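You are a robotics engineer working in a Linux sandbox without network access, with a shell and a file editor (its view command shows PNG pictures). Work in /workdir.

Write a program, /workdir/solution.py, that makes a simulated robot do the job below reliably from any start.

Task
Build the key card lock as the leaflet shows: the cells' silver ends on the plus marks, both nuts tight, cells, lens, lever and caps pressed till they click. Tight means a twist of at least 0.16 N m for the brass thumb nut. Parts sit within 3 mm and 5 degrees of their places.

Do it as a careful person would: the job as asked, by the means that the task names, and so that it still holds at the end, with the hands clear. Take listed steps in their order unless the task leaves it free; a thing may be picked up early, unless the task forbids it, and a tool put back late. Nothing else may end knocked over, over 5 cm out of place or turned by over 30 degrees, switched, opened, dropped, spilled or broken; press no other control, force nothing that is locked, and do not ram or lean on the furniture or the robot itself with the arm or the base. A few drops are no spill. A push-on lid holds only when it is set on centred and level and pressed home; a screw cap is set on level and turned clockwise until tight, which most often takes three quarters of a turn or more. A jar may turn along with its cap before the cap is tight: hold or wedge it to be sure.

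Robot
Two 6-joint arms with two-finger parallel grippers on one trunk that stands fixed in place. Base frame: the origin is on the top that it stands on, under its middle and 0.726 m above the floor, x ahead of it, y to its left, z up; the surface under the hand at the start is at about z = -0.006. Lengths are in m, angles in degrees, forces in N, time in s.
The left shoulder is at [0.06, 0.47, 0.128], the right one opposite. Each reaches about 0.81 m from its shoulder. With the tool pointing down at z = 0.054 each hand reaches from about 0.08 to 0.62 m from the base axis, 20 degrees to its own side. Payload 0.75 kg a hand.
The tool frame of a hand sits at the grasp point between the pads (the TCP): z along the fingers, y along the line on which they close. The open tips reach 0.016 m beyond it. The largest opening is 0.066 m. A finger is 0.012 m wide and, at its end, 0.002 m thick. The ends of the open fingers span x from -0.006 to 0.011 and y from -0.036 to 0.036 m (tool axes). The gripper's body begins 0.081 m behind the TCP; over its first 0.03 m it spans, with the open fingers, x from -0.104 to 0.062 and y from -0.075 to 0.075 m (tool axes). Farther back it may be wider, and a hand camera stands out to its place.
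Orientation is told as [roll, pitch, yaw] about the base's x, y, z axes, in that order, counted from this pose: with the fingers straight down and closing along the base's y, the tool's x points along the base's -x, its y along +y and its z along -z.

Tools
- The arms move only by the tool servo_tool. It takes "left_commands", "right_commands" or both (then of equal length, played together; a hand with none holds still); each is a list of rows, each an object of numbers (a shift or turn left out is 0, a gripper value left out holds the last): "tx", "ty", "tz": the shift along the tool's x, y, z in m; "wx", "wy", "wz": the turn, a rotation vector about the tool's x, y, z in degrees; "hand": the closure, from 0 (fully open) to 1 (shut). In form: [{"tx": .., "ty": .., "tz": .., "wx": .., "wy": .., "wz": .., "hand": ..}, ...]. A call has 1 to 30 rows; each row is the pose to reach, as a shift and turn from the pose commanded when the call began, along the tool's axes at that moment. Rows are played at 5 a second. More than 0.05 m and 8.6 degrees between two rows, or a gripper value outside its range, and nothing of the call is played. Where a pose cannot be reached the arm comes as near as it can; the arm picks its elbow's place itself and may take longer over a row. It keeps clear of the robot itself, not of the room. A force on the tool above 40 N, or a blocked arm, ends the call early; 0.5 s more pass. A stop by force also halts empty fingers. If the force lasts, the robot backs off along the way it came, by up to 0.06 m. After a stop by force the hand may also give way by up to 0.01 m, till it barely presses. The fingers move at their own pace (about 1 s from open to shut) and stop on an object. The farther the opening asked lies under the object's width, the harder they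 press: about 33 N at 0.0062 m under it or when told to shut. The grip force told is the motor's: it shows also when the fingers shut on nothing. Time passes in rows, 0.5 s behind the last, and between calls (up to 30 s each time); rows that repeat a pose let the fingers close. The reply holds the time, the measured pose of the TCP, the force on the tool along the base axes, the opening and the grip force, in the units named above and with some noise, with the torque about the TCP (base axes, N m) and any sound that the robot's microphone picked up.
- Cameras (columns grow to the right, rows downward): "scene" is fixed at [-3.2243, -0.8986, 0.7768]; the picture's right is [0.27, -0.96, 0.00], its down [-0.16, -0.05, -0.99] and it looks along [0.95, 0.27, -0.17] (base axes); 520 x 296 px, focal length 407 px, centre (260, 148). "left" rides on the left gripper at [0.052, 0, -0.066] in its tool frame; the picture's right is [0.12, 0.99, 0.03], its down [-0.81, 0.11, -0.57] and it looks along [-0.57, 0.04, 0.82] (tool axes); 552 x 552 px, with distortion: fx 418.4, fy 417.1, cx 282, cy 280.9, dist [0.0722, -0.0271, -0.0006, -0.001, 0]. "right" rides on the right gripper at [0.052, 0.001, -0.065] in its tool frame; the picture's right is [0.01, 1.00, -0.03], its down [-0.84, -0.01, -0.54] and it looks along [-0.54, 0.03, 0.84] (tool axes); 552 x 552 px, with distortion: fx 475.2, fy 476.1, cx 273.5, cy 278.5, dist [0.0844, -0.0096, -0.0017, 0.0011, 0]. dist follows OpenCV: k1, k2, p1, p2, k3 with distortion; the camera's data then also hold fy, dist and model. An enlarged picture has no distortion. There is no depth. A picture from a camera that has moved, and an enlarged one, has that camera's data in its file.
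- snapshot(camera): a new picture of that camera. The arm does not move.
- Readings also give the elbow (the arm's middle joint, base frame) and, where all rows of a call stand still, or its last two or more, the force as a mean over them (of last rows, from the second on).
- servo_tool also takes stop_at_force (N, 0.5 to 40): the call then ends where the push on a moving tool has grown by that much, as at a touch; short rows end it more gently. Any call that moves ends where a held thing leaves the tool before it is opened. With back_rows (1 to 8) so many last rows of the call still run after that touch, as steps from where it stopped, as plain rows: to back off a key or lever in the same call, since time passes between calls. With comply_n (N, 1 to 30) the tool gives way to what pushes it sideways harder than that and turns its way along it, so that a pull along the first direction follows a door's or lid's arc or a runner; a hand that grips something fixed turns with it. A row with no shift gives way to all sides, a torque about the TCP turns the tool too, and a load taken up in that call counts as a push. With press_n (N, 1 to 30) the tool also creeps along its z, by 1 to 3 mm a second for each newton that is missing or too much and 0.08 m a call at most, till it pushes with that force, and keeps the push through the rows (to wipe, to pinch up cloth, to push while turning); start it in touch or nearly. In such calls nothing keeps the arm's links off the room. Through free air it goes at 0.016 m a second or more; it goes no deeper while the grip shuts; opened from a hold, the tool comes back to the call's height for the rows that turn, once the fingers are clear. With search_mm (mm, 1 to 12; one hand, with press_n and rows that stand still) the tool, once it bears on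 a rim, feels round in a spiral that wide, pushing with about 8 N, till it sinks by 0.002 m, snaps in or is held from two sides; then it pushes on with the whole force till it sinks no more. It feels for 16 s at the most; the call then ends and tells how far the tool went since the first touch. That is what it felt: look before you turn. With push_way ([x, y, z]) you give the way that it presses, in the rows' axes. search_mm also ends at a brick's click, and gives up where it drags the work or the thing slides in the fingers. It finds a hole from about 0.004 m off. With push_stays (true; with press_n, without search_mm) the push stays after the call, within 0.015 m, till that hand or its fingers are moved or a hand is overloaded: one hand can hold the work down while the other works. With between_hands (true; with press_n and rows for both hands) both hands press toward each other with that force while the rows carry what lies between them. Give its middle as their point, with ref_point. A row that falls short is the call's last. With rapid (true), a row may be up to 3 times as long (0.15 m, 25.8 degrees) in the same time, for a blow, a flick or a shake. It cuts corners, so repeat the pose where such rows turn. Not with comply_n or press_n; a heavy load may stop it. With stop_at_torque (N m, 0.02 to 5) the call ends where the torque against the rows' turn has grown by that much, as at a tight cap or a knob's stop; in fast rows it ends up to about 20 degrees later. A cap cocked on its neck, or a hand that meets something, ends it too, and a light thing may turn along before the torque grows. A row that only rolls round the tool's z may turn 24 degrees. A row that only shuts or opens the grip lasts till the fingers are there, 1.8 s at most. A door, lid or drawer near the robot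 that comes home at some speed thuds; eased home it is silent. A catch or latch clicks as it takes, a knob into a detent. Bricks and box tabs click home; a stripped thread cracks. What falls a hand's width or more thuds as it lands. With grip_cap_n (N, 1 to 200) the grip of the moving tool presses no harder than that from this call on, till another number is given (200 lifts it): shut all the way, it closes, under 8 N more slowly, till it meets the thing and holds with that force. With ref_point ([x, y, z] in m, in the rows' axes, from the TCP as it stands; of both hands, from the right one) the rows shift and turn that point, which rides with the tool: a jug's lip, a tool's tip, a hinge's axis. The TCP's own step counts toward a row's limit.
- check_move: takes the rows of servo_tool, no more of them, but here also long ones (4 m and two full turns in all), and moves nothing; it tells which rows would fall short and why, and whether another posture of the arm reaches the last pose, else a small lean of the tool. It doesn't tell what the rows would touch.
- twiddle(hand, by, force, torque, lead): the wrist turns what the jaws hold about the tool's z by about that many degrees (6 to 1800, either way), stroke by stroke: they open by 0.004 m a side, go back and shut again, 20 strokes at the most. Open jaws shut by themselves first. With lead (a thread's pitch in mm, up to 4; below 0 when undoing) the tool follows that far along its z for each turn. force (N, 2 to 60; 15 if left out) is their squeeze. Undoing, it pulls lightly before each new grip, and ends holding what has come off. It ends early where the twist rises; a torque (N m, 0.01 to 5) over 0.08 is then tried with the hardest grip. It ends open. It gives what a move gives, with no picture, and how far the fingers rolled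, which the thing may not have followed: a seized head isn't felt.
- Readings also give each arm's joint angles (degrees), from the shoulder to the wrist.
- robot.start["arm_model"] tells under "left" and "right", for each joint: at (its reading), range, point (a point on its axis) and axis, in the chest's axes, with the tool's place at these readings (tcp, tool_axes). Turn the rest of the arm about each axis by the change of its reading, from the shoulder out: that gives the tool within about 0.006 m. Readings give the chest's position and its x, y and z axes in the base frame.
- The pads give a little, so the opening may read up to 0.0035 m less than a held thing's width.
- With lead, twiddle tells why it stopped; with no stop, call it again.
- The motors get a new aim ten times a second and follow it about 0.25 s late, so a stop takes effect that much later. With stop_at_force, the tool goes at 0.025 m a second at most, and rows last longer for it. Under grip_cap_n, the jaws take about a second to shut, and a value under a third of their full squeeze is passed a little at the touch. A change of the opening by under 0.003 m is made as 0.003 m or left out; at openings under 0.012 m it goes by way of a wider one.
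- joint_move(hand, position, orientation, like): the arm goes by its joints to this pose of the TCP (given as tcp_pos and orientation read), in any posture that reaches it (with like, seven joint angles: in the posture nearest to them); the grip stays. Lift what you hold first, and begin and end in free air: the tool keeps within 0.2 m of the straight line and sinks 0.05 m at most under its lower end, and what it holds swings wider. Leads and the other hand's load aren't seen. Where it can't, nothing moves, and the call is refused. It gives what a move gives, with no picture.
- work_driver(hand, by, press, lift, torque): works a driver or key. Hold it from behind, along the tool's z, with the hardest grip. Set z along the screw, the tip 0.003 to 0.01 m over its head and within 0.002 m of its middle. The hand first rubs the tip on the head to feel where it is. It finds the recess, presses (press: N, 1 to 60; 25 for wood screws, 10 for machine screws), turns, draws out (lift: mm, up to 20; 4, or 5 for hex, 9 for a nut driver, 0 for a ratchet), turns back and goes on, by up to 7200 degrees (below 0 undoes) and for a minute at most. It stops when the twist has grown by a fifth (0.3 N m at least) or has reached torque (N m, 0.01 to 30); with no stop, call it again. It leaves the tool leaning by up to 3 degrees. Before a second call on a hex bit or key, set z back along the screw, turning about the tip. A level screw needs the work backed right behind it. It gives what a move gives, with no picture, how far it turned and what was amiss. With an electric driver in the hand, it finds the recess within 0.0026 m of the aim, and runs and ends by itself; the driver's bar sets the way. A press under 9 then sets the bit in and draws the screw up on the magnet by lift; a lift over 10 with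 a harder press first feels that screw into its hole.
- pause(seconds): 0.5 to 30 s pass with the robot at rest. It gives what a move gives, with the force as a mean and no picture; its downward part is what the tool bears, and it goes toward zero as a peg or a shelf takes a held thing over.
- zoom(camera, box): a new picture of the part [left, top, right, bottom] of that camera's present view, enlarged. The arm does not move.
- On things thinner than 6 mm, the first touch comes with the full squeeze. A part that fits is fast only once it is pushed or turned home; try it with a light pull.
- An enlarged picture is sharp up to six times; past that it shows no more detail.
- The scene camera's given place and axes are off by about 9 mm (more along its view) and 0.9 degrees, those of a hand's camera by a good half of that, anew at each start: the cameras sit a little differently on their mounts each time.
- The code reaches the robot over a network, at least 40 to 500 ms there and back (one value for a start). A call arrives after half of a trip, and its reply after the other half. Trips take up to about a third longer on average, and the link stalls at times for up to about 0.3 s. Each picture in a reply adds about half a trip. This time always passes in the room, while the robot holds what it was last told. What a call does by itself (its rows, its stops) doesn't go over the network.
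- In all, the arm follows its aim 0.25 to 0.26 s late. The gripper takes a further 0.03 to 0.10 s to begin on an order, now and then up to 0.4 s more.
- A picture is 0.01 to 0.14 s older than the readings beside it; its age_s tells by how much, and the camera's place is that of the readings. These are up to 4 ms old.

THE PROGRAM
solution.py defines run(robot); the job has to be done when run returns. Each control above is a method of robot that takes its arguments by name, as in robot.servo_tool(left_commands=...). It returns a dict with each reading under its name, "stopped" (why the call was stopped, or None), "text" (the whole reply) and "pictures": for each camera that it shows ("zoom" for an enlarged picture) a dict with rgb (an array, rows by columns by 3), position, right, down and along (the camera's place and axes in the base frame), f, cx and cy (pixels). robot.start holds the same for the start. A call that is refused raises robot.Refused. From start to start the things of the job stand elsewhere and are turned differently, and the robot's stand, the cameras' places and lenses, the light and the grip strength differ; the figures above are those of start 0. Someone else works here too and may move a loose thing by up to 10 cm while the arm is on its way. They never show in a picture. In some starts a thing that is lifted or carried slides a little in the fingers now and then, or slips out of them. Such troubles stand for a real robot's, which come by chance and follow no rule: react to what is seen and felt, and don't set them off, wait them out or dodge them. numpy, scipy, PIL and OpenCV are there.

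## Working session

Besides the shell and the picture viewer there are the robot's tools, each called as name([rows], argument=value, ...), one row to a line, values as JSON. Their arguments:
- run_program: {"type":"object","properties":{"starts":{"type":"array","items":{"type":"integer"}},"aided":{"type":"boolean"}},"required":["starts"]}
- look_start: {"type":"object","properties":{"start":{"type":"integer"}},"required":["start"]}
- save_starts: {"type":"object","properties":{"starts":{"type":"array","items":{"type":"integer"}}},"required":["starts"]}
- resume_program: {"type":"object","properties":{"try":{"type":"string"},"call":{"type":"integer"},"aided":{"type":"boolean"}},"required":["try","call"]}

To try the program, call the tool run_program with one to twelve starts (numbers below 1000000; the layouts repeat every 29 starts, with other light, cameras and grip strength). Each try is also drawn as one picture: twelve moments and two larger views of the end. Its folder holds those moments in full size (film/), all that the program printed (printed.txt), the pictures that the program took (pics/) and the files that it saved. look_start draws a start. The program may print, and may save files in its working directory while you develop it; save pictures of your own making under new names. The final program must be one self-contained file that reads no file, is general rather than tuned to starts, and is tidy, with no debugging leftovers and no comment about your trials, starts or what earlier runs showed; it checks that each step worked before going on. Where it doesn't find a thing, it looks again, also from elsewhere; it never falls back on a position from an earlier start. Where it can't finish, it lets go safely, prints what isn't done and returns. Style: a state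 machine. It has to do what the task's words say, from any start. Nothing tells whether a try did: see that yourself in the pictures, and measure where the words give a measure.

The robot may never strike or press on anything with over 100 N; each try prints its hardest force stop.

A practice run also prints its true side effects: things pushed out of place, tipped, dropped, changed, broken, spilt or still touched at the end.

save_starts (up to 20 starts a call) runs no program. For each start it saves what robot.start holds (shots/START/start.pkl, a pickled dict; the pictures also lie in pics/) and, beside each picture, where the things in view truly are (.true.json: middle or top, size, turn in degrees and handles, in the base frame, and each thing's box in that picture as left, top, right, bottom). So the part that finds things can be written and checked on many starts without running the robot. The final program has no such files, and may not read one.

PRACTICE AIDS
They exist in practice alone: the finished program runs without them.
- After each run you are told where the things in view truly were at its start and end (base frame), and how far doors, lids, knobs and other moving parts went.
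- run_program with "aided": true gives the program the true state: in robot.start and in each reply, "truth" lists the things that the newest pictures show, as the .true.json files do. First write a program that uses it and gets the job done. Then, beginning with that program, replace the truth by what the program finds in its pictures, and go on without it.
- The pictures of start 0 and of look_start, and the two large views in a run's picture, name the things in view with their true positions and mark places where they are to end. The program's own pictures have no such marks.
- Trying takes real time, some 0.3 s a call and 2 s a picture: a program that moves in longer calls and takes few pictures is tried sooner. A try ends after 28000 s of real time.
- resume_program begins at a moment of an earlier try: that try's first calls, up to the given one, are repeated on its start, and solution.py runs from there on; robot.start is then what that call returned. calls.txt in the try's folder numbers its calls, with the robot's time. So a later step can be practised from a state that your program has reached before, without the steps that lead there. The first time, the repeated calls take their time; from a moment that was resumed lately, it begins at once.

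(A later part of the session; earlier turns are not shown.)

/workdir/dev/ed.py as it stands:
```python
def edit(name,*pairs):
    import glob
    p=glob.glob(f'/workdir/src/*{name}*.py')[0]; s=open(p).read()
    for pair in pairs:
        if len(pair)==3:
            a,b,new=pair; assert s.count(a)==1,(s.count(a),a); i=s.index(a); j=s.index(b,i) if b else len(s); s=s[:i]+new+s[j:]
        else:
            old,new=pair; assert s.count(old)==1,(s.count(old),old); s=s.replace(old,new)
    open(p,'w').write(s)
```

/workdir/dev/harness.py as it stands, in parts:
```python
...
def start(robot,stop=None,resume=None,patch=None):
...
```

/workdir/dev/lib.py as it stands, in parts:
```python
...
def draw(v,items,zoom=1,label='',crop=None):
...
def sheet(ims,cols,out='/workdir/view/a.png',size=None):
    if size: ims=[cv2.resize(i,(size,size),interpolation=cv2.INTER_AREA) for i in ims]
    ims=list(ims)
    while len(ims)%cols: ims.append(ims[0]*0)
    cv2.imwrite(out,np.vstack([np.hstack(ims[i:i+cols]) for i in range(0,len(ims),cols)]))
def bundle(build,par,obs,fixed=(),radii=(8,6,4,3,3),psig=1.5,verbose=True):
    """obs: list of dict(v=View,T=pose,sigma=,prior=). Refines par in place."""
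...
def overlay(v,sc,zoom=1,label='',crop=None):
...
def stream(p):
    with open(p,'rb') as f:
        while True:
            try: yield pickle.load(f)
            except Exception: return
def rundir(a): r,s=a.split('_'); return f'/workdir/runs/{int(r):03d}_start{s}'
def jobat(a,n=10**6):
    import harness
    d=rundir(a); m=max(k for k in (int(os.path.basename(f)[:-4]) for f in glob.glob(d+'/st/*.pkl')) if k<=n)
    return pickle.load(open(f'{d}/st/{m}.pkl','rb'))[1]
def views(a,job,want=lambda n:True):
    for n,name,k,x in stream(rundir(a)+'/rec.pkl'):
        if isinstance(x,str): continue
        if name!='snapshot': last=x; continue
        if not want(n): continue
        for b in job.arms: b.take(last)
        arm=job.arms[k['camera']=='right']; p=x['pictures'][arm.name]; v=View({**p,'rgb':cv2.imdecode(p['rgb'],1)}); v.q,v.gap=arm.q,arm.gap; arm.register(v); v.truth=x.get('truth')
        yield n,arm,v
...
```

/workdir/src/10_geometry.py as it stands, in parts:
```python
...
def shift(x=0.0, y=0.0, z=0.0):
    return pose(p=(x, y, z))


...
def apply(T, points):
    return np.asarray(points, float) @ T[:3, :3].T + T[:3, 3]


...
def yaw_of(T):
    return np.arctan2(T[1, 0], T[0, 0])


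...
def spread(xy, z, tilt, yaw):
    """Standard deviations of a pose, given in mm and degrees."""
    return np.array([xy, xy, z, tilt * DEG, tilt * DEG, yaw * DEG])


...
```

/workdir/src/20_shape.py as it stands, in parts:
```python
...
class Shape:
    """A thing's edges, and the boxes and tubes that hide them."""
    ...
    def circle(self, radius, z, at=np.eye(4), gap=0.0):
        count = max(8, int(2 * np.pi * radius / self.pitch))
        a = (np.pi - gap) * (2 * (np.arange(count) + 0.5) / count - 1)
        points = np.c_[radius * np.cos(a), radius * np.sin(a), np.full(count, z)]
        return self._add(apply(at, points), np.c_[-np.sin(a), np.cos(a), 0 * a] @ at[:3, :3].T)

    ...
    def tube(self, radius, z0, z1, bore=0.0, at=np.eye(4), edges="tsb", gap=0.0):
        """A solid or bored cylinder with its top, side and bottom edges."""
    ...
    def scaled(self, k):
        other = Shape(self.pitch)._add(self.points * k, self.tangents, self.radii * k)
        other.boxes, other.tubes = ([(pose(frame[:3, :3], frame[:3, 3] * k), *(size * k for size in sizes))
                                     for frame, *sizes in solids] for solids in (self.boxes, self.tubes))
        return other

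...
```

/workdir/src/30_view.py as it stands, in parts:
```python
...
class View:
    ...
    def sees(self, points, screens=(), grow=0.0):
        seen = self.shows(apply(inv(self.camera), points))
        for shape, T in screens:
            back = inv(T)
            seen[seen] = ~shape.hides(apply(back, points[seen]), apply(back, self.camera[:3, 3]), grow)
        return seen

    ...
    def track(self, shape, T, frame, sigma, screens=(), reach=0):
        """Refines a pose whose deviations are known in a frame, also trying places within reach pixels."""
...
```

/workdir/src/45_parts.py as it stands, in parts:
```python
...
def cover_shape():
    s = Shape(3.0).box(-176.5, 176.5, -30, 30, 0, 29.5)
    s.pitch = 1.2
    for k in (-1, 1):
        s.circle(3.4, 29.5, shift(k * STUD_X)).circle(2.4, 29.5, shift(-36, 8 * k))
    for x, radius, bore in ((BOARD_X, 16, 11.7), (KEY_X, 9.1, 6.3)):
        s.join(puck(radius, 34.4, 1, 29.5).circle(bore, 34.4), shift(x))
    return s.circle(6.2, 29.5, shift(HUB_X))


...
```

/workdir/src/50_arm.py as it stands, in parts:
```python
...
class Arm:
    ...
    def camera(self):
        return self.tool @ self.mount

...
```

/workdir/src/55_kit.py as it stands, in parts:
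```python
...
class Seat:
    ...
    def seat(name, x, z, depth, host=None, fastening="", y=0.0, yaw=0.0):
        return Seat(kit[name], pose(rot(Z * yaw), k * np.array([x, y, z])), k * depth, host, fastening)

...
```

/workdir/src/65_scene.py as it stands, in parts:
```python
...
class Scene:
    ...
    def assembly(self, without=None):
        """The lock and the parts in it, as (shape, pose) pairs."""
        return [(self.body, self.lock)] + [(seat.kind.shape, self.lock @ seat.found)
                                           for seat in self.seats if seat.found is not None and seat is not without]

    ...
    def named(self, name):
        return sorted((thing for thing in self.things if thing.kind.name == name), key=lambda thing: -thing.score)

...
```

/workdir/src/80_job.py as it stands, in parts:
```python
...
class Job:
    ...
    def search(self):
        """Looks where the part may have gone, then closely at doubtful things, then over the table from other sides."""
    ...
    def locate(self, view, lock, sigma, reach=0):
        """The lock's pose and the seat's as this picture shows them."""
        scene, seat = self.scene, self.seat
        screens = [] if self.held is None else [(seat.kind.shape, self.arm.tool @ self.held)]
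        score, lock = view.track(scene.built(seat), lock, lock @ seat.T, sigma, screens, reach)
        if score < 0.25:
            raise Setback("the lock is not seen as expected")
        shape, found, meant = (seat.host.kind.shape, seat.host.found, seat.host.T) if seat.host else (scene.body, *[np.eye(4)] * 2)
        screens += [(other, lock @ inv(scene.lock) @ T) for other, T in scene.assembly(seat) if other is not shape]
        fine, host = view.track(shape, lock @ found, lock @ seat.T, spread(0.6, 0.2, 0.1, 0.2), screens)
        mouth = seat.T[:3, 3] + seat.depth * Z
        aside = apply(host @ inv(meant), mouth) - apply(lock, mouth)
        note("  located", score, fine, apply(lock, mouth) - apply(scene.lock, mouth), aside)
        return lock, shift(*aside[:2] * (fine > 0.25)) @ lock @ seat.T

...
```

```bash
cd /workdir; grep -n "SIGHT cover" runs/016_start0/log.txt; sed -n '/CHOOSE cover/,$p' runs/016_start0/log.txt | head -70 | cut -c1-200; echo; grep -B12 -A3 -m1 "SETBACK it found" runs/016_start23/log.txt | cut -c1-200; echo; sed -n '/SURVEY/,$p' runs/016_start34/log.txt | grep -v "route\|trim\|push" | cut -c1-160 | tail -70
```

```text
464:SIGHT cover @348 t=488
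CHOOSE cover @376 t=523
CHECK cover @376 t=523
  # 378
SETBACK the lock is not seen as expected
RECOVER cover @378 t=525
CHOOSE cover @378 t=525
CHECK cover @378 t=525
  # 380
SETBACK the lock is not seen as expected
RECOVER cover @380 t=527
CHOOSE cover @380 t=527
CHECK cover @380 t=527
  # 382
SETBACK the lock is not seen as expected
RECOVER cover @382 t=529
CHOOSE cover @382 t=529
CHECK cover @382 t=529
  # 384
SETBACK the lock is not seen as expected
RECOVER cover @384 t=531

  plan coil left cost 4 (2,3) gaps 44,37 from [191. 439.] to seat lean 0
INSPECT coil @293 t=484
   route 0 7
   route 0 7
  # 297
  seen coil 0.59 [-2.45 -7.88 2. -0.39 -0.21 0. ]
SETBACK the coil needs another grip
RECOVER coil @297 t=491
CHOOSE coil @298 t=494
  plan coil left cost 5 (2,3) gaps 44,37 from [183. 435.] to seat lean 10
INSPECT coil @298 t=494
   route 0 7
SETBACK it found no way there; nothing moved
RECOVER coil @299 t=494
CHOOSE coil @300 t=497
  plan coil left cost 5 (2,3) gaps 44,37 from [183. 435.] to seat lean 10

  located 0.63 0.79 [-0.75 -0.67 -0.79] [0.03 -0.02 0.01]
  SOUND heard: snap
CHECK cell @151 t=215
  # 153
  located 0.55 0.58 [-0.7 -0.04 -0.79] [0.05 0.05 -0.01]
  sits cell 0.68 [-0.06 0.14 0.51 -0. 0.1 -0.14]
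CHOOSE cell @153 t=217
  plan cell right cost 3 (1,2) gaps 28,21 from [ 119. -236.] to seat lean 10
INSPECT cell @153 t=217
  # 156
  seen cell 0.82 [-0.15 -1.02 -0.79 0. -0.09 0.23]
PICK cell @156 t=222
  # 158
  close 0.66 [-0.1 -0.02 0.53 0. -0.09 0.06]
  glided [-0.53 -0.82 -0.21]
  landed [-0.53 -0.82 -0.21]
  gripped 12.40 13.59 [-0.1 1.06 -0.63 -0.27 0. -0.11] [-0.1 0.7 4.8]
  # 162
  held 0.71 12.40 [0.24 -0.14 -1.03 -0.29 -0.25 0.01]
FIT cell @162 t=230
  # 164
  held 0.67 12.40 [0.19 -0.13 -1.17 -0.26 -0.22 -0.12]
  located 0.69 0.69 [-0.24 0.61 -0.48] [-0.01 -0. -0.02]
  # 166
  held 0.63 12.40 [0.21 -0.14 -1.19 -0.27 -0.09 -0.11]
  located 0.56 0.63 [-0.14 0.93 -0.55] [-0.17 0.2 0. ]
  SOUND heard: snap
CHECK cell @175 t=251
  # 177
  located 0.59 0.62 [-0.11 0.9 -0.3 ] [-0.07 -0.04 -0.07]
  sits cell 0.80 [-0.54 -0.09 0.48 0. 1.51 -0.17]
CHOOSE cell @177 t=253
  plan cell left cost 18 (0,2) gaps 28,21 from [ 51. 148.] to seat lean 0
INSPECT cell @177 t=253
  # 182
SETBACK the cell is not where it was
RECOVER cell @182 t=269
CHOOSE cell @183 t=271
  plan cell left cost 50 (35,2) gaps 23,21 from [507. 210.] to seat lean 15
INSPECT cell @183 t=271
  # 185
SETBACK the cell is not where it was
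RECOVER cell @185 t=283
CHOOSE cell @186 t=287
  plan cell left cost 77 (64,6) gaps 19,21 from [518. 194.] to seat lean 25
INSPECT cell @186 t=287
  # 188
  seen cell 0.43 [-0.12 -6.53 1.9 -2.04 -25.34 -165.43]
SETBACK the cell needs another grip
RECOVER cell @188 t=294
CHOOSE cell @189 t=296
  plan cell left cost 56 (31,2) gaps 19,21 from [512. 196.] to seat lean 15
INSPECT cell @189 t=296
  # 192
SETBACK the cell is not where it was
RECOVER cell @192 t=304
CHOOSE cell @193 t=308
  plan cell none
SEARCH cell @193 t=308
  # 196
CHOOSE cell @196 t=312
  plan cell none
SEARCH cell @196 t=312
  # 198
CHOOSE cell @198 t=316
  plan cell left cost 49 (15,13) gaps 63,56 from [511. 207.] to seat lean 15
INSPECT cell @198 t=316
  # 201
SETBACK the cell is not where it was
RECOVER cell @201 t=325
```

```bash
cd /workdir; sed -n '455,505p' runs/016_start0/log.txt | cut -c1-200; cd dev; python show.py 16_0 351 356 362 367 376 16_34 182 185 188 201 c=3 z=0.9
```

```text
  push 2.00 [-0.31 0.03 14.36] [-0.28 0.22 0.33] [-2. -2.4 1.2] 6.20
  push 2.00 [-0.9 -0.35 8.39] [-0.11 0.24 0.1 ] [0.2 1.1 2.1] 6.20
  push 2.00 [-1.13 -0.84 0.21] [-0.09 0.24 0.08] [-0.1 -0.2 1.7] 6.20
CHECK spindle @346 t=487
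  # 348
  located 0.55 0.35 [-0.06 -0.1 -0.92] [0.32 -0.17 -0.13]
  sits spindle 0.66 [0.31 0.12 0.05 0.36 -0.14 0.44]
CHOOSE spindle @348 t=488
  plan cover left cost 0 (0,0) gaps 66,63 from [397.  38.] to seat lean 0
SIGHT cover @348 t=488
   route 0 7
   route 0 7
  # 352
  located 0.58 0.71 [-0.76 -0.84 0.39] [0.1 0.27 0.08]
INSPECT cover @352 t=495
   route 0 7
  # 354
  seen cover 0.75 [1.72 0.43 -0.01 0.25 -0.32 -0.06]
PICK cover @354 t=497
  # 356
  close 0.72 [0.05 0.25 -0.33 0.01 0.1 -0.08]
  glided [0.68 -0.09 0.14]
  landed [0.68 -0.09 0.14]
  gripped 55.60 55.79 [-0.08 0.64 -0.21 -0.08 -0.22 -0.07] [2.1 -2.3 11.4]
  # 360
  held 0.62 55.60 [-0.13 -0.03 0.07 0.06 -0.15 -0.1 ]
FIT cover @360 t=504
   route 1 6.62
  # 363
  held 0.57 55.60 [-0.07 -0.02 0.13 0.1 -0.15 -0.11]
  # 365
  held 0.60 55.60 [-0.07 -0.03 0.09 0.06 -0.13 -0.11]
   trim [1.23 -0.94 -0.06]
   trim [-0.38 -0.06 0.02]
  push 2.00 [-0.25 -0.14 26.77] [0.46 0.27 -0.04] [-1.3 1. -2.1] 55.60
  push 2.00 [-1.01 0.97 19.53] [0.39 0.26 -0.03] [0.9 -1.3 -0.8] 55.60
  push 2.00 [-0.42 1.24 9.97] [0.39 0.13 -0. ] [1.2 -2.5 -1.2] 55.60
  push 2.00 [-0.38 0.97 1.41] [0.39 0.14 0.01] [0.2 -0.8 0.1] 55.60
  push 2.00 [-0.21 0.69 0.34] [0.28 0.1 0.02] [-1.1 2. 10.4] 55.60
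CHECK cover @373 t=520
  # 375
SETBACK the lock is not seen as expected
RECOVER cover @375 t=521
CHOOSE cover @376 t=523
CHECK cover @376 t=523
  # 378
SETBACK the lock is not seen as expected
RECOVER cover @378 t=525
CHOOSE cover @378 t=525
CHECK cover @378 t=525
  # 380
```

View /workdir/view/a.png

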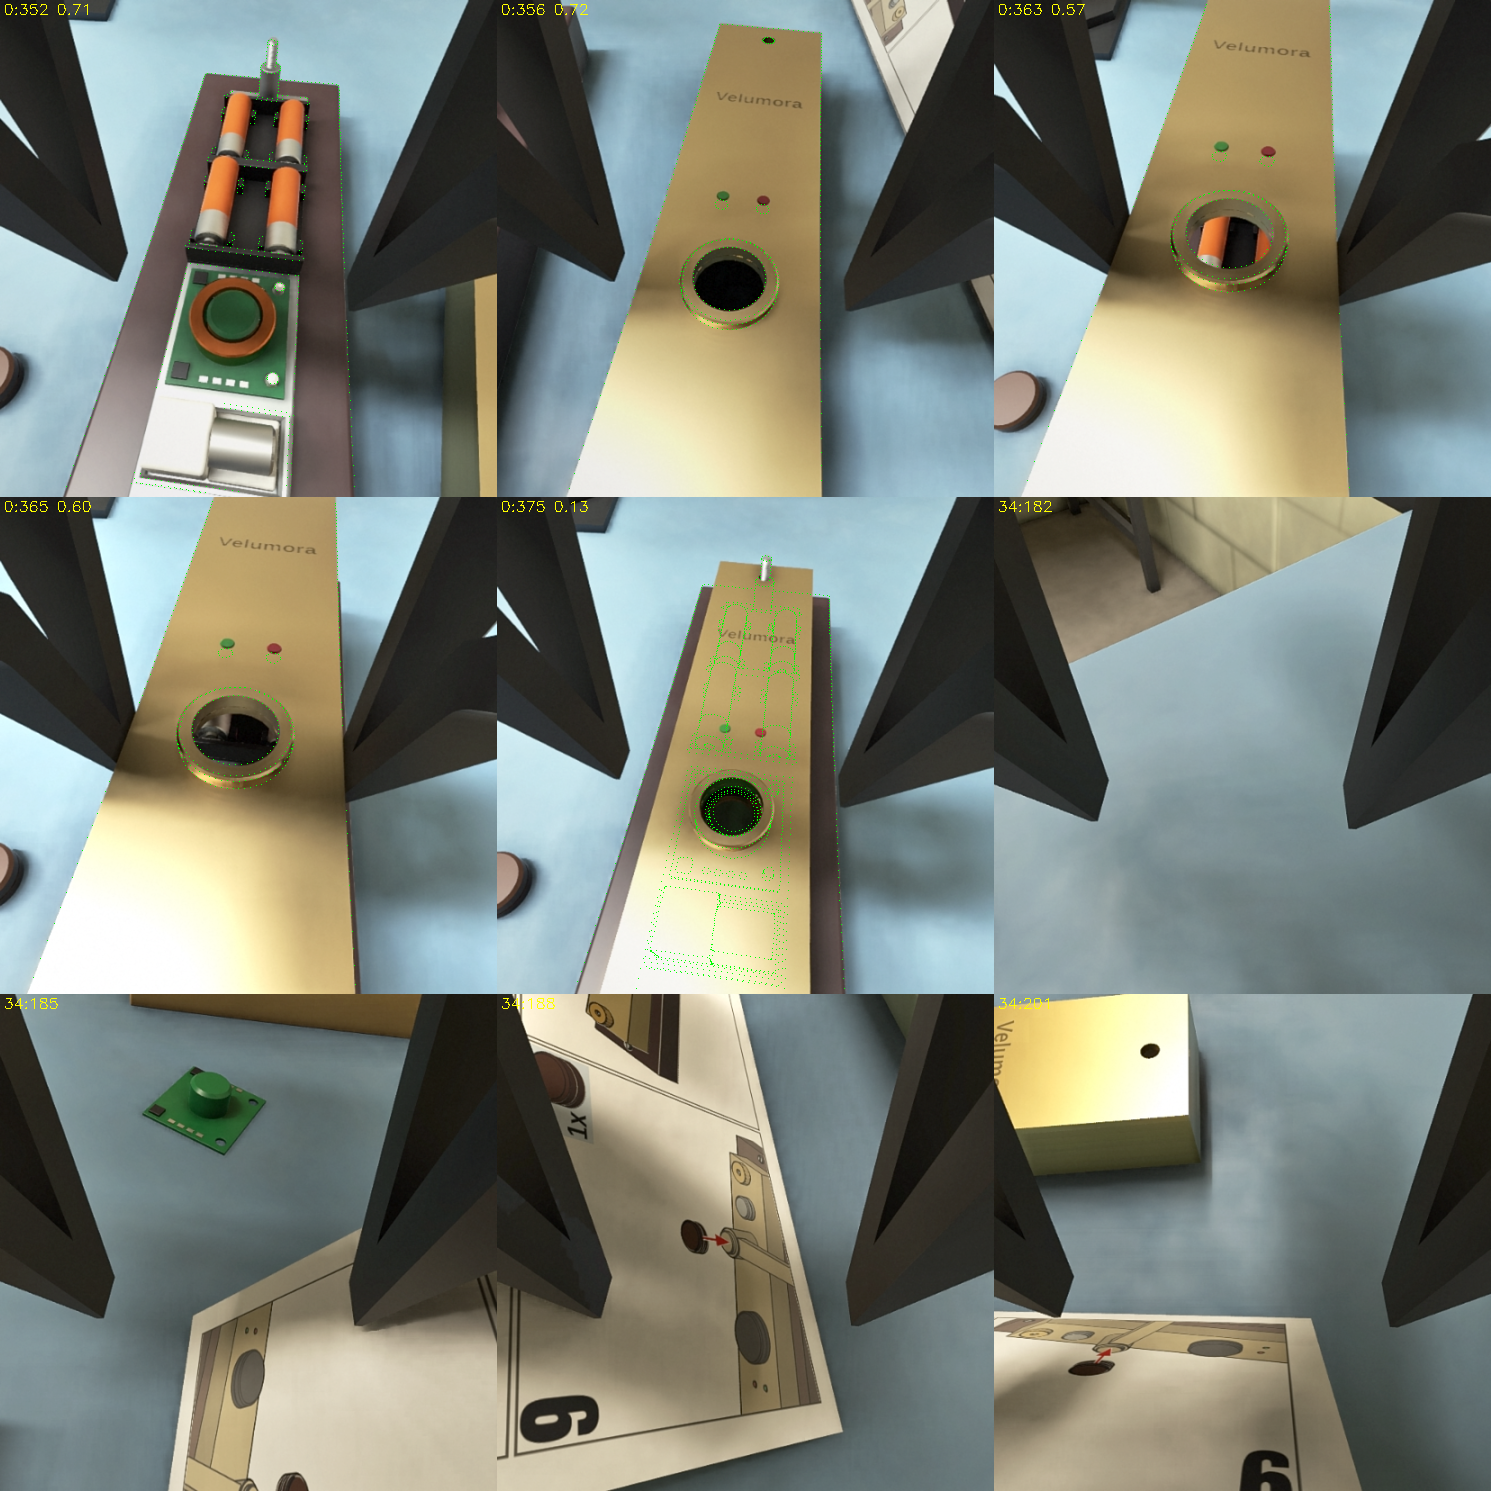

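```bash
cd /workdir; grep -h "^leaflet" runs/016_start*/log.txt; ls runs/016_start34; cat runs/016_start34/printed.txt | head -40 | cut -c1-220; cd dev; cat > q.py <<'E'
from lib import *
job=jobat('16_34',177); sc=job.scene
print(sc.lock[:3,3],yaw_of(sc.lock)/DEG,sc.scale)
for t in sc.things: print(t.kind.name,round(t.score,2),t.place)
ims=[]
for n,arm,v in views('16_34',job,lambda n:n<105):
    P=apply(sc.fixtures[1][1],sc.fixtures[1][0].points); k=v.sees(P).sum()
    ims.append((k,n,overlay(v,sc,1,str(n))))
    for t in v.truth or []:
        if 'leaf' in str(t).lower() and k>500: print(n,t)
ims.sort(key=lambda x:-x[0]); print([(k,n) for k,n,_ in ims[:10]])
sheet([i[2] for i in ims[:6]],3)
E
python q.py
```

```text
leaflet 0.70 [502.22 89.37 -0.41]
leaflet 0.68 [501.64 90.98 0.12]
leaflet 0.67 [514.2 43.03 2.76]
leaflet 0.54 [506.16 40.57 12.61]
leaflet 0.66 [481.07 -30.84 9.82]
leaflet 0.65 [486.07 -37.25 4.29]
leaflet 0.74 [456.87 3.43 -2.64]
leaflet 0.65 [456.15 4.23 -3.49]
leaflet 0.77 [508.42 36.31 3.17]
leaflet 0.57 [517.35 39.54 -6.8 ]
leaflet 0.73 [468.32 93.67 3.31]
leaflet 0.60 [463.18 90.18 10.31]
calls.txt
film
film.png
log.txt
pics
printed.txt
rec.pkl
solution.py
st
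tracks.pkl
sim 325 real 509 cpu 111
[282.56  13.63  28.06] -86.94363551835742 0.9776406282263156
cover 0.78 [438.32   8.22  -2.44]
lever cap 0.64 [ 474.55 -196.89   -3.92]
coil 0.65 [130.37 -37.05  -2.43]
nut 0.69 [  91.12 -295.26   -3.71]
lens 0.7 [  78.13 -140.23   -5.16]
key cylinder 0.64 [ 222.15 -346.06   -4.99]
holder 0.78 [ 253.61 -272.05   -7.14]
spindle 0.71 [ 253.6  -271.76   -3.29]
motor 0.71 [ 479.87 -339.2    -4.45]
hub 0.71 [ 259.22 -451.53   -4.93]
lever 0.62 [ 354.56 -350.23    9.96]
spring ring 0.69 [275.54 385.97  -0.57]
cell 0.53 [518.22 194.49   2.79]
board 0.74 [485.62 345.12  -3.73]
cell 0.5 [506.85 209.86   3.05]
keyhole cap 0.83 [188.79 380.06  -3.84]
cell 0.48 [ 51.4  148.09   2.94]
[(np.int64(555), 74), (np.int64(548), 50), (np.int64(239), 97), (np.int64(220), 8), (np.int64(188), 5), (np.int64(179), 80), (np.int64(173), 56), (np.int64(160), 84), (np.int64(158), 82), (np.int64(127), 10)]
```

View /workdir/view/a.png

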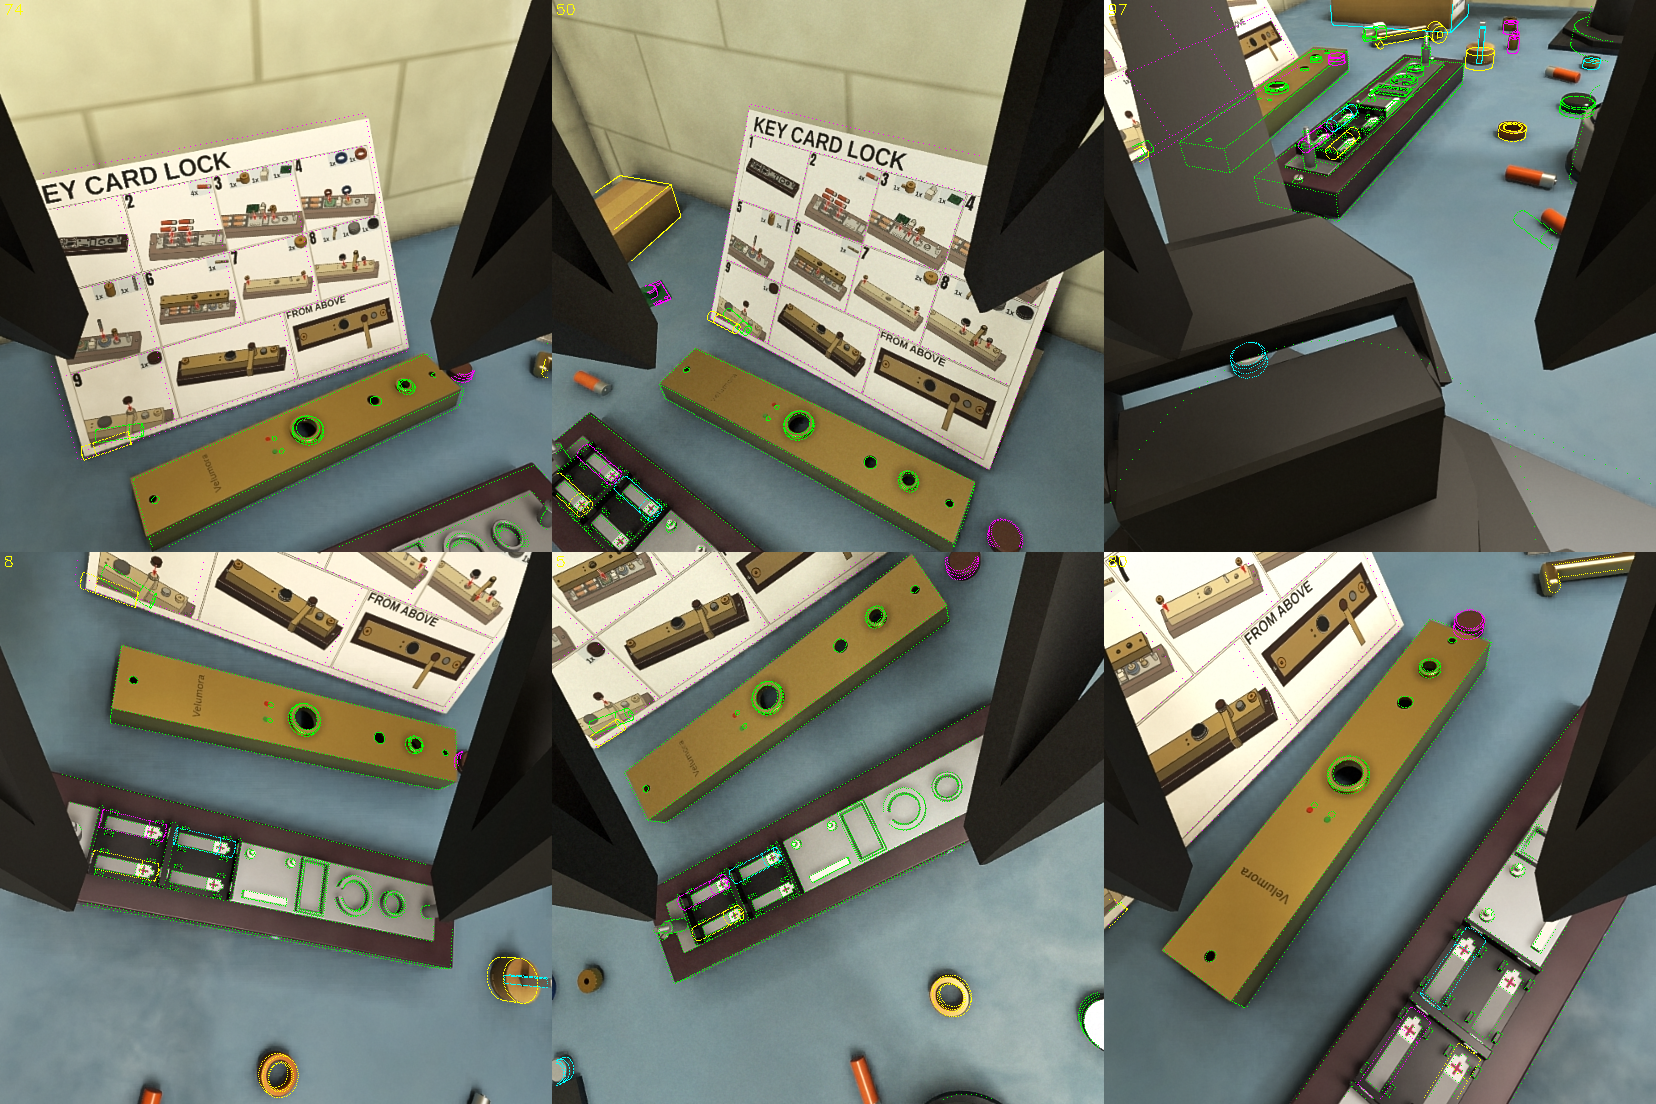

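```bash
cd /workdir/dev; cat > b_cover.py <<'E'
from lib import *
def build(p):
    s = Shape(3.0).box(-p['L'], p['L'], -p['W'], p['W'], 0, p['H'])
    s.pitch = 1.0
    for k in (-1, 1):
        s.circle(p['hole'], p['H'], shift(k * STUD_X)).circle(p['lr'], p['lz'], shift(p['lx'], p['ly'] * k))
    for n in 'bk':
        at=shift(p[n+'x'])
        s.tube(p[n+'r'],p['H'],p[n+'z1'],at=at).tube(p[n+'r2'],p['H'],p[n+'z'],at=at,edges='t').circle(p[n+'bore'],p[n+'z'],at)
    return s.circle(p['hr'], p['H'], shift(p['hx']))
par=dict(L=176.5,W=30,H=29.5,hole=3.4,lr=2.4,lz=30.3,lx=-39.5,ly=8,bx=-1.5,br=16,br2=15,bz1=33.4,bz=34.4,bbore=11.7,kx=122.5,kr=9.1,kr2=8.1,kz1=33.4,kz=34.4,kbore=6.3,hr=6.2,hx=82.5)
obs=[]
for s in (0,15,28,35,34,23):
    job=jobat(f'16_{s}',200); sc=job.scene; T=sc.named('cover')[0].T; k=sc.scale
    log=open(rundir(f'16_{s}')+'/log.txt').read(); import re
    m=re.search(r'INSPECT cover @(\d+)',log); n0=int(m.group(1)) if m else 1000
    for n,arm,v in views(f'16_{s}',job,lambda n:n<100 or n0<n<n0+6):
        if v.sees(apply(T,build(par).scaled(k).points)).mean()<.3 or norm(v.camera[:3,3]-T[:3,3])>400: continue
        score,R=v.track(build(par).scaled(k),T,T,spread(4,2,1,1),sc.assembly()[:1],20)
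        if score<.55: continue
        M=inv(v.camera)@R; M[:3,3]/=k; obs.append(dict(v=v,T=M,sigma=spread(3,3,1,1)))
print(len(obs))
bundle(build,par,obs,radii=(6,4,3,3))
obs.sort(key=lambda o:o['T'][2,3])
sheet([draw(o['v'],[(build(par),o['T'])],2,crop=(276,290,130)) for o in obs[:6]],3)
E
python b_cover.py
```

```text
75
score 0.778 L=176.44, W=30.00, H=29.53, hole=3.27, lr=2.34, lz=29.97, lx=-40.38, ly=7.98, bx=-1.45, br=15.39, br2=15.84, bz1=33.40?, bz=34.43, bbore=11.70, kx=122.48, kr=8.58, kr2=6.18, kz1=33.35, kz=34.59, kbore=6.18, hr=6.15, hx=82.55
```

View /workdir/view/a.png

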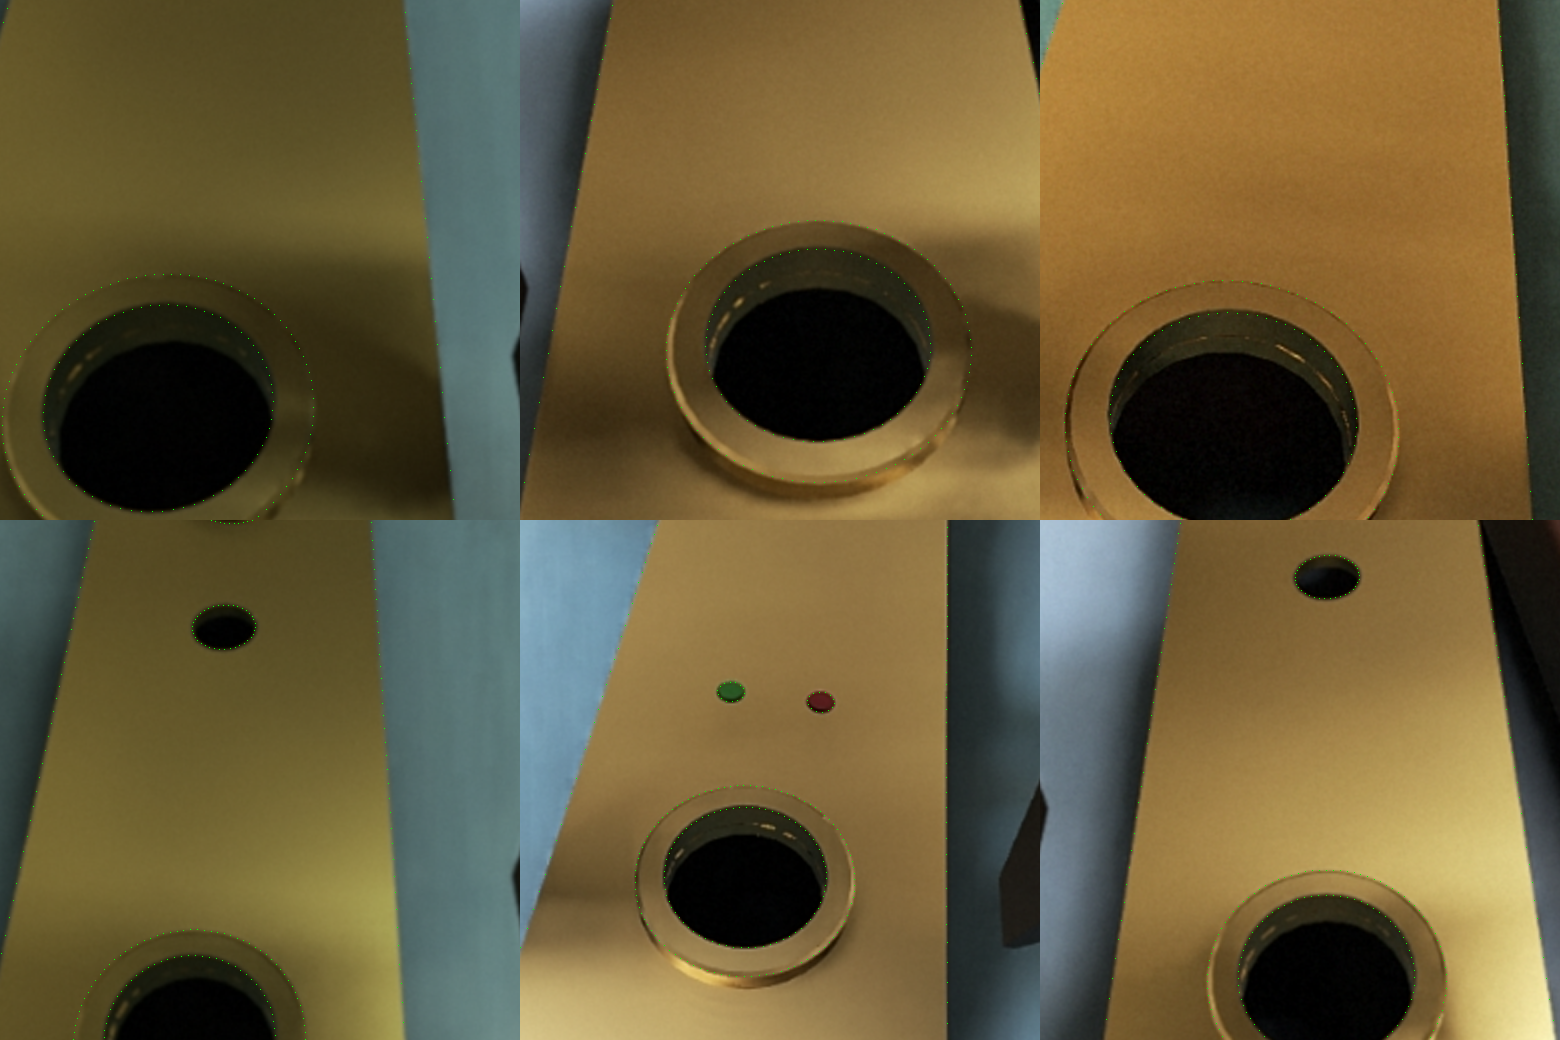

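```bash
cd /workdir/dev; cat > e.py <<'E'
from ed import edit
edit('45_parts',("""        s.circle(3.4, 29.5, shift(k * STUD_X))""","""    return s.circle(6.2, 29.5""","""        s.circle(3.3, 29.5, shift(k * STUD_X)).circle(2.35, 30, shift(-40.4, 8 * k))
    for at, radius, bore in ((shift(BOARD_X), 15.4, 11.7), (shift(KEY_X), 8.5, 6.2)):
        s.tube(radius, 29.5, 34, at=at, edges="b").tube(radius + 0.45, 33.4, 34.45, at=at, edges="t")
        s.circle(bore, 34.45, at)
"""))
edit('80_job',("""        screens = [] if self.held is None else [(seat.kind.shape, self.arm.tool @ self.held)]
""","""        screens = [] if self.held is None else [(seat.kind.shape, self.arm.tool @ self.held)]
        screens += [] if seat.found is None else [(seat.kind.shape, lock @ seat.found)]
"""))
E
python e.py; cat > /workdir/solution.py <<'E'
import sys
sys.path.insert(0,'/workdir/dev')
from harness import *
def patch(job,state):
    k=job.scene.kit['cover']; k.shape=cover_shape().scaled(job.scene.scale)
def run(robot): start(robot,stop=lambda s,j:j.setbacks>3,resume='/workdir/runs/016_start0/st/373.pkl',patch=patch)
E
grep -n "^373\|^372\|^374" /workdir/runs/016_start0/calls.txt | cut -c1-150; head -3 /workdir/runs/016_start0/calls.txt | cut -c1-150
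```

```text
372:372 518.2 s servo_tool
373:373 519.6 s servo_tool
374:374 521.3 s servo_tool
1 1.6 s joint_move
2 4.0 s joint_move
3 4.8 s joint_move
```

resume_program(try="016_start0", call=373, aided=true)

```text
start 0: the program ran to its end; ended at 948 s after 107 calls; force stops 0; side effects: none; picture: runs/017_start0/film.png
truly, at the start (base frame, m): lock motor middle [0.414, 0.246, 0.002], turned 148.0 degrees; spring ring middle [0.463, 0.242, -0.001], turned -95.0 degrees; lock cover middle [0.403, 0.037, 0.01], turned -109.0 degrees; orange lock cell middle [0.485, 0.451, 0.0], turned -90.0 degrees; orange lock cell middle [0.289, 0.31, 0.0], turned 93.0 degrees; door lever middle [0.388, -0.19, 0.004], turned 177.0 degrees; card lock leaflet middle [0.6, 0.074, 0.122], turned -100.0 degrees
truly, at the end (base frame, m): reader coil middle [0.286, 0.058, 0.035], turned 16.0 degrees; lock motor middle [0.281, 0.018, 0.033], turned -97.0 degrees; square spindle middle [0.277, -0.021, 0.05], turned 83.0 degrees; lock cover middle [0.286, 0.055, 0.038], turned -97.0 degrees; brass thumb nut middle [0.304, 0.206, 0.056], turned -84.0 degrees; keyhole cap middle [0.115, 0.064, -0.001], turned -17.0 degrees; door lever middle [0.062, -0.264, 0.005], turned -110.0 degrees; lever cap middle [0.184, 0.047, -0.001], turned 8.0 degrees; wooden spindle holder middle [0.191, -0.152, 0.004], turned -103.0 degrees; carton of spare cells middle [0.539, 0.577, 0.022], turned -117.0 degrees
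sim 948 real 472 cpu 15
```

```bash
cd /workdir; grep -v "route\|trim" runs/017_start0/log.txt | cut -c1-700 | head -150
```

```text
CHECK cover @0 t=0
  # 2
  located 0.79 0.79 [-0.18 0.34 -0.87] [0. 0.02 -0.01]
  sits cover 0.86 [0.97 -0.34 2.2 0.07 0.1 0.01]
CHOOSE cover @2 t=521
  plan nut right cost 20 (0,0) gaps 36,36 from [ 208. -273.] to [130. -40.] lean 0
INSPECT nut @2 t=521
  # 6
  seen nut 0.58 [0.25 -0.59 0.27 0.11 0.06 -0. ]
PICK nut @6 t=529
  # 8
  close 0.73 [-0.35 0.08 -0.03 0.04 0.02 0. ]
  glided [-0.71 -0.89 -0.27]
  landed [0.1 -0.33 -0.15]
  gripped 21.80 22.13 [-0.43 -0.09 -0.15 0.15 -0.09 0.29] [2.1 0.9 0.4]
  # 13
  held 0.80 21.80 [-0.61 -0.04 -0.08 0.13 0.07 0.29]
SET_DOWN nut @13 t=539
  # 15
  held 0.69 21.80 [-0.89 0.03 -0.2 0.14 0.25 0.29]
  down [0.18 -0.95 -0.31 0.31 0.03 -0.18] [0.2 -2. 5.6]
CHOOSE nut @20 t=549
  plan nut left cost 6 (0,6) gaps 36,29 from [130. -40.] to seat lean 0
INSPECT nut @20 t=549
  # 23
  seen nut 0.49 [-1.16 0.15 2.54 0.03 0.04 0. ]
PICK nut @23 t=554
  # 25
  close 0.63 [-0.51 -0.36 -0.23 0.09 0.13 0. ]
  glided [0.05 -0.74 0.41]
  landed [0.03 -0.52 0.23]
  gripped 21.80 22.13 [0.33 -0.35 0.25 -0.08 0.15 0.11] [-0.2 2.2 0.9]
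  # 32
  held 0.71 21.80 [0.08 -0.06 1.26 -0.08 0.73 0.11]
FIT nut @32 t=568
  # 34
  held 0.72 21.80 [-0.25 -0.08 1.77 -0.12 1.02 0.11]
  located 0.70 0.72 [0.28 1.36 -0.36] [-0.05 -1.69 0. ]
  # 36
  held 0.73 21.80 [-0.44 -0.07 2.06 -0.15 0.87 0.11]
  located 0.61 0.77 [0.13 1.91 -0.42] [-0.27 -1.64 0. ]
  push 2.00 [0.2 0.14 10.33] [0.88 0.43 -0.23] [-0.5 -0.2 1.9] 21.70
  push 2.00 [-0.18 0.02 7.53] [0.06 -0.09 -0.21] [-0.9 0.8 12.2] 21.60
  push 2.00 [0.04 -0.12 6.67] [-0.41 -0.15 -0.09] [-2.2 1.7 14. ] 21.60
TIGHTEN nut @43 t=583
  twiddle None clock: 643.4
left_tcp_pos: [0.3042, 0.199, 0.0698]
left_orientation: [0.3, 5.1, 158.9]
left_ft_force: [-1.2, 1.0, 0.6]
left_mean force: [-1.59, 1.44, 0.27]
left_ft_torque: [0.09, 0.07, -0.02]
left_finger_gap: 0.0348
left_gripper_force: 0.1
left_joint angles: [49.1, 5.8, 0.0, 114.5, -2.6, 55.0, -150.7]
left_elbow: [0.119, 0.4019, 0.42]
right_tcp_pos: [0.2477, -0.4337, 0.2309]
right_orientation: [3. [-0.04 0.88 19.95]
  twiddle the twist at the wrist rose to the torque asked for clock: 726.8
left_tcp_pos: [0.3043, 0.2014, 0.0653]
left_orientation: [3.9, 0.8, -121.0]
left_ft_force: [0.2, 0.1, 0.5]
left_mean force: [-0.2, 0.63, -0.2]
left_ft_torque: [0.03, 0.03, -0.01]
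left_finger_gap: 0.066
left_gripper_force: 0.1
left_joint angles: [48.8, 6.6, 0.0, 114.4, -2.4, 55.5, -71.0]
left_elbow: [0.122, 0.399, 0.4191]
right_tcp_pos: [0.2476, -0.4337, 0.2308]
right_orientation: [3.6 [-2.08 0.6 15.59]
CHECK nut @45 t=727
  # 47
  located 0.66 0.73 [0.33 -0.04 -2. ] [0.59 -0.18 0.14]
  sits nut 0.66 [-0.81 0.33 4.12 -0.01 -0.79 -0. ]
CHOOSE nut @47 t=728
  plan nut right cost 4 (0,4) gaps 36,29 from [  54. -240.] to seat lean 0
INSPECT nut @47 t=728
  # 52
  seen nut 0.46 [-1.5 -0.01 1.2 0.04 0.15 -0. ]
PICK nut @52 t=736
  # 54
  close 0.60 [-0.47 -0.15 -0.11 0.04 0.13 -0.01]
  glided [0.33 -1.27 -0.98]
  landed [0.03 -0.01 -0.9 ]
  gripped 21.70 22.13 [0.31 0.3 -0.89 0.31 0.22 0.28] [0.3 1.6 0.3]
  # 59
  held 0.76 21.70 [0.12 0. -0.18 0.27 0.83 0.28]
FIT nut @59 t=745
  # 61
  held 0.71 21.60 [-0.48 0.02 0.12 0.23 1.7 0.28]
  located 0.72 0.81 [0.42 -0.02 -1.08] [-0.2 -0.14 0.05]
  # 63
  held 0.68 21.60 [-0.47 0.02 0.06 0.09 1.72 0.28]
  located 0.70 0.72 [0.85 -0.5 -1.01] [-0.26 -1.37 0.03]
  push 2.00 [-0.22 0.57 13.3 ] [-1.19 -0.05 0.74] [-1.5 -1.5 4.1] 21.60
  push 2.00 [-0.8 0.43 7.39] [-0.21 0.43 -0.04] [0.4 2.4 3.6] 21.60
  push 2.00 [-0.89 0.8 6.8 ] [0.44 0.07 -0.03] [-2.7 -1.9 14.8] 21.60
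TIGHTEN nut @71 t=763
  twiddle None clock: 828.6
left_tcp_pos: [0.2592, 0.4453, 0.2297]
left_orientation: [1.8, -3.0, 4.8]
left_ft_force: [2.6, 0.0, 1.4]
left_mean force: [2.68, -0.83, 1.16]
left_ft_torque: [0.04, -0.07, 0.01]
left_finger_gap: 0.066
left_gripper_force: 0.1
left_joint angles: [9.6, -31.8, 0.0, 119.0, -2.5, 90.4, 14.3]
left_elbow: [-0.0461, 0.4879, 0.4141]
right_tcp_pos: [0.2654, -0.1031, 0.0679]
right_orientation: [- [5.77 0.96 14.62]
  twiddle the grip shut on nothing clock: 899.7
left_tcp_pos: [0.259, 0.4453, 0.2296]
left_orientation: [1.8, -2.9, 4.8]
left_ft_force: [2.4, -0.6, 0.3]
left_mean force: [2.69, -0.67, 1.18]
left_ft_torque: [0.01, -0.07, -0.02]
left_finger_gap: 0.066
left_gripper_force: 0.1
left_joint angles: [9.6, -31.8, 0.0, 119.0, -2.5, 90.4, 14.3]
left_elbow: [-0.0461, 0.4879, 0.4141]
right_tcp_pos: [0.2662, -0.0948, 0.0843]
right_orientation: [ [-3.1 0.97 31.24]
CHECK nut @73 t=900
  # 75
  located 0.68 0.73 [1.44 0.13 -1.5 ] [-0.82 -0.18 0.07]
  sits nut 0.58 [1.26 -0.81 6.19 0.52 0.7 -0. ]
CHOOSE nut @75 t=901
  plan lever right cost 44 (12,18) gaps 27,27 from [ 429. -208.] to [  70. -220.] lean 37
INSPECT lever @75 t=901
  # 78
  seen lever 0.56 [-0.05 2.2 0.6 -0.47 -0.52 -0.39]
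PICK lever @78 t=906
  # 80
  close 0.49 [-0.58 -0.15 0.25 0.61 0.05 -1.05]
  glided [-0.15 -0.72 0.75]
  landed [-0.15 -0.72 0.75]
  gripped 11.50 13.02 [-1.16 -3.64 5.42 -0.59 -0.09 -0.49] [2.6 2.8 -1.9]
  # 84
  held 0.07 11.50 [-2.55 -0.43 5.35 -0.45 -0.44 -0.02]
SET_DOWN lever @84 t=914
  # 88
  held 0.12 11.50 [-3.15 -0.03 5.41 -0.95 -0.52 0.64]
  down [-4.66 -4.83 5.07 2.53 -1.36 -0.58] [-4.8 -4.1 19.3]
CHOOSE lever @93 t=928
  plan lever right cost 0 (0,0) gaps 40,33 from [  70. -220.] to seat lean 0
INSPECT lever @93 t=928
  # 97
  seen lever 0.55 [22.36 -10.3 13.92 -11.7 -89.45 -17.93]
SETBACK the lever needs another grip
RECOVER lever @97 t=932
CHOOSE lever @98 t=934
```

```bash
cd /workdir/dev; cat > q.py <<'E'
from lib import *
for n,name,k,x in stream(rundir('17_0')+'/rec.pkl'):
    if name=='twiddle':
        print(n,{a:b for a,b in x.items() if not a.startswith(('left','right','chest','text','truth'))}); print([l for l in x['text'].split('\n') if not l.startswith(('left','right','chest'))])
    if name=='snapshot' and n in(2,36,47,63,75):
        for t in x['truth']:
            if 'nut' in str(t) or 'cover' in str(t): print(n,str(t)[:260])
job=jobat('17_0'); print(job.scene.lock[:3,3],job.scene.scale,[ (job.scene.lock@s.T)[:3,3] for s in job.scene.seats if s.kind.name=='nut'])
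E
python q.py; python show.py 17_0 2 34 36 47 63 75 78 80 84 88 97 100 c=4 z=0.75; tail -n 22 ../runs/017_start0/log.txt
```

```text
2 {'name': 'lock cover', 'centre': [0.285, 0.056, 0.038], 'size': [0.329, 0.056, 0.032], 'yaw': -97.0, 'tilt': 0, 'foot_top_z': [0.022, 0.054]}
36 {'name': 'lock cover', 'centre': [0.285, 0.056, 0.038], 'size': [0.329, 0.056, 0.032], 'yaw': -97.0, 'tilt': 0, 'foot_top_z': [0.022, 0.054]}
36 {'name': 'brass thumb nut', 'centre': [0.306, 0.204, 0.07], 'size': [0.023, 0.023, 0.013], 'yaw': -89.0, 'tilt': 1, 'foot_top_z': [0.063, 0.077]}
44 {'stopped': None, 'clock': 643.4, 'fingers rolled': 1070.0, 'strokes': 7}
['clock: 643.4', 'fingers rolled: 1070.0', 'strokes: 7']
45 {'stopped': 'the twist at the wrist rose to the torque asked for', 'clock': 726.8, 'fingers rolled': 847.0, 'strokes': 7}
['clock: 726.8', 'fingers rolled: 847.0', 'strokes: 7', 'stopped: the twist at the wrist rose to the torque asked for']
47 {'name': 'lock cover', 'centre': [0.285, 0.055, 0.038], 'size': [0.329, 0.056, 0.032], 'yaw': -97.0, 'tilt': 0, 'foot_top_z': [0.022, 0.054]}
47 {'name': 'brass thumb nut', 'centre': [0.304, 0.206, 0.056], 'size': [0.023, 0.023, 0.013], 'yaw': -84.0, 'tilt': 0, 'foot_top_z': [0.049, 0.063]}
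63 {'name': 'lock cover', 'centre': [0.285, 0.055, 0.038], 'size': [0.329, 0.056, 0.032], 'yaw': -97.0, 'tilt': 0, 'foot_top_z': [0.022, 0.054]}
63 {'name': 'brass thumb nut', 'centre': [0.304, 0.206, 0.056], 'size': [0.023, 0.023, 0.013], 'yaw': -84.0, 'tilt': 0, 'foot_top_z': [0.049, 0.063]}
63 {'name': 'brass thumb nut', 'centre': [0.267, -0.094, 0.069], 'size': [0.023, 0.023, 0.013], 'yaw': 116.0, 'tilt': 0, 'foot_top_z': [0.063, 0.076]}
72 {'stopped': None, 'clock': 828.6, 'fingers rolled': 922.0, 'strokes': 7}
['clock: 828.6', 'fingers rolled: 922.0', 'strokes: 7']
73 {'stopped': 'the grip shut on nothing', 'clock': 899.7, 'fingers rolled': 360.0, 'strokes': 3}
['clock: 899.7', 'fingers rolled: 360.0', 'strokes: 3', 'stopped: the grip shut on nothing']
75 {'name': 'lock cover', 'centre': [0.286, 0.055, 0.038], 'size': [0.329, 0.056, 0.032], 'yaw': -97.0, 'tilt': 0, 'foot_top_z': [0.022, 0.054]}
75 {'name': 'brass thumb nut', 'centre': [0.304, 0.206, 0.056], 'size': [0.023, 0.023, 0.013], 'yaw': -84.0, 'tilt': 0, 'foot_top_z': [0.049, 0.063]}
75 {'name': 'brass thumb nut', 'centre': [0.267, -0.095, 0.057], 'size': [0.023, 0.023, 0.013], 'yaw': -94.0, 'tilt': 0, 'foot_top_z': [0.051, 0.064]}
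[279.88  54.46  26.58] 0.9299013185020848 [array([297.11, 204.59,  50.76]), array([262.65, -95.66,  50.76])]
INSPECT lever @98 t=934
   route 0 7
  # 100
  seen lever 0.55 [-1.27 0.87 30.63 -0.76 179.23 0.62]
SETBACK the lever needs another grip
RECOVER lever @100 t=936
CHOOSE lever @101 t=938
  plan lever right cost 58 (12,18) gaps 27,27 from [  64. -219.] to [  70. -220.] lean 37
INSPECT lever @101 t=938
   route 0 3.01
  # 103
  seen lever 0.53 [-0.37 -0.63 31.23 -179.12 11.62 0.49]
SETBACK the lever needs another grip
RECOVER lever @103 t=941
CHOOSE lever @104 t=944
  plan lever right cost 60 (12,18) gaps 27,27 from [  93. -230.] to [  70. -220.] lean 37
INSPECT lever @104 t=944
   route 1 2.47
  # 107
  seen lever 0.51 [-0.85 -0.27 0.7 1.11 0.69 172.13]
SETBACK the lever needs another grip
RECOVER lever @107 t=948
```

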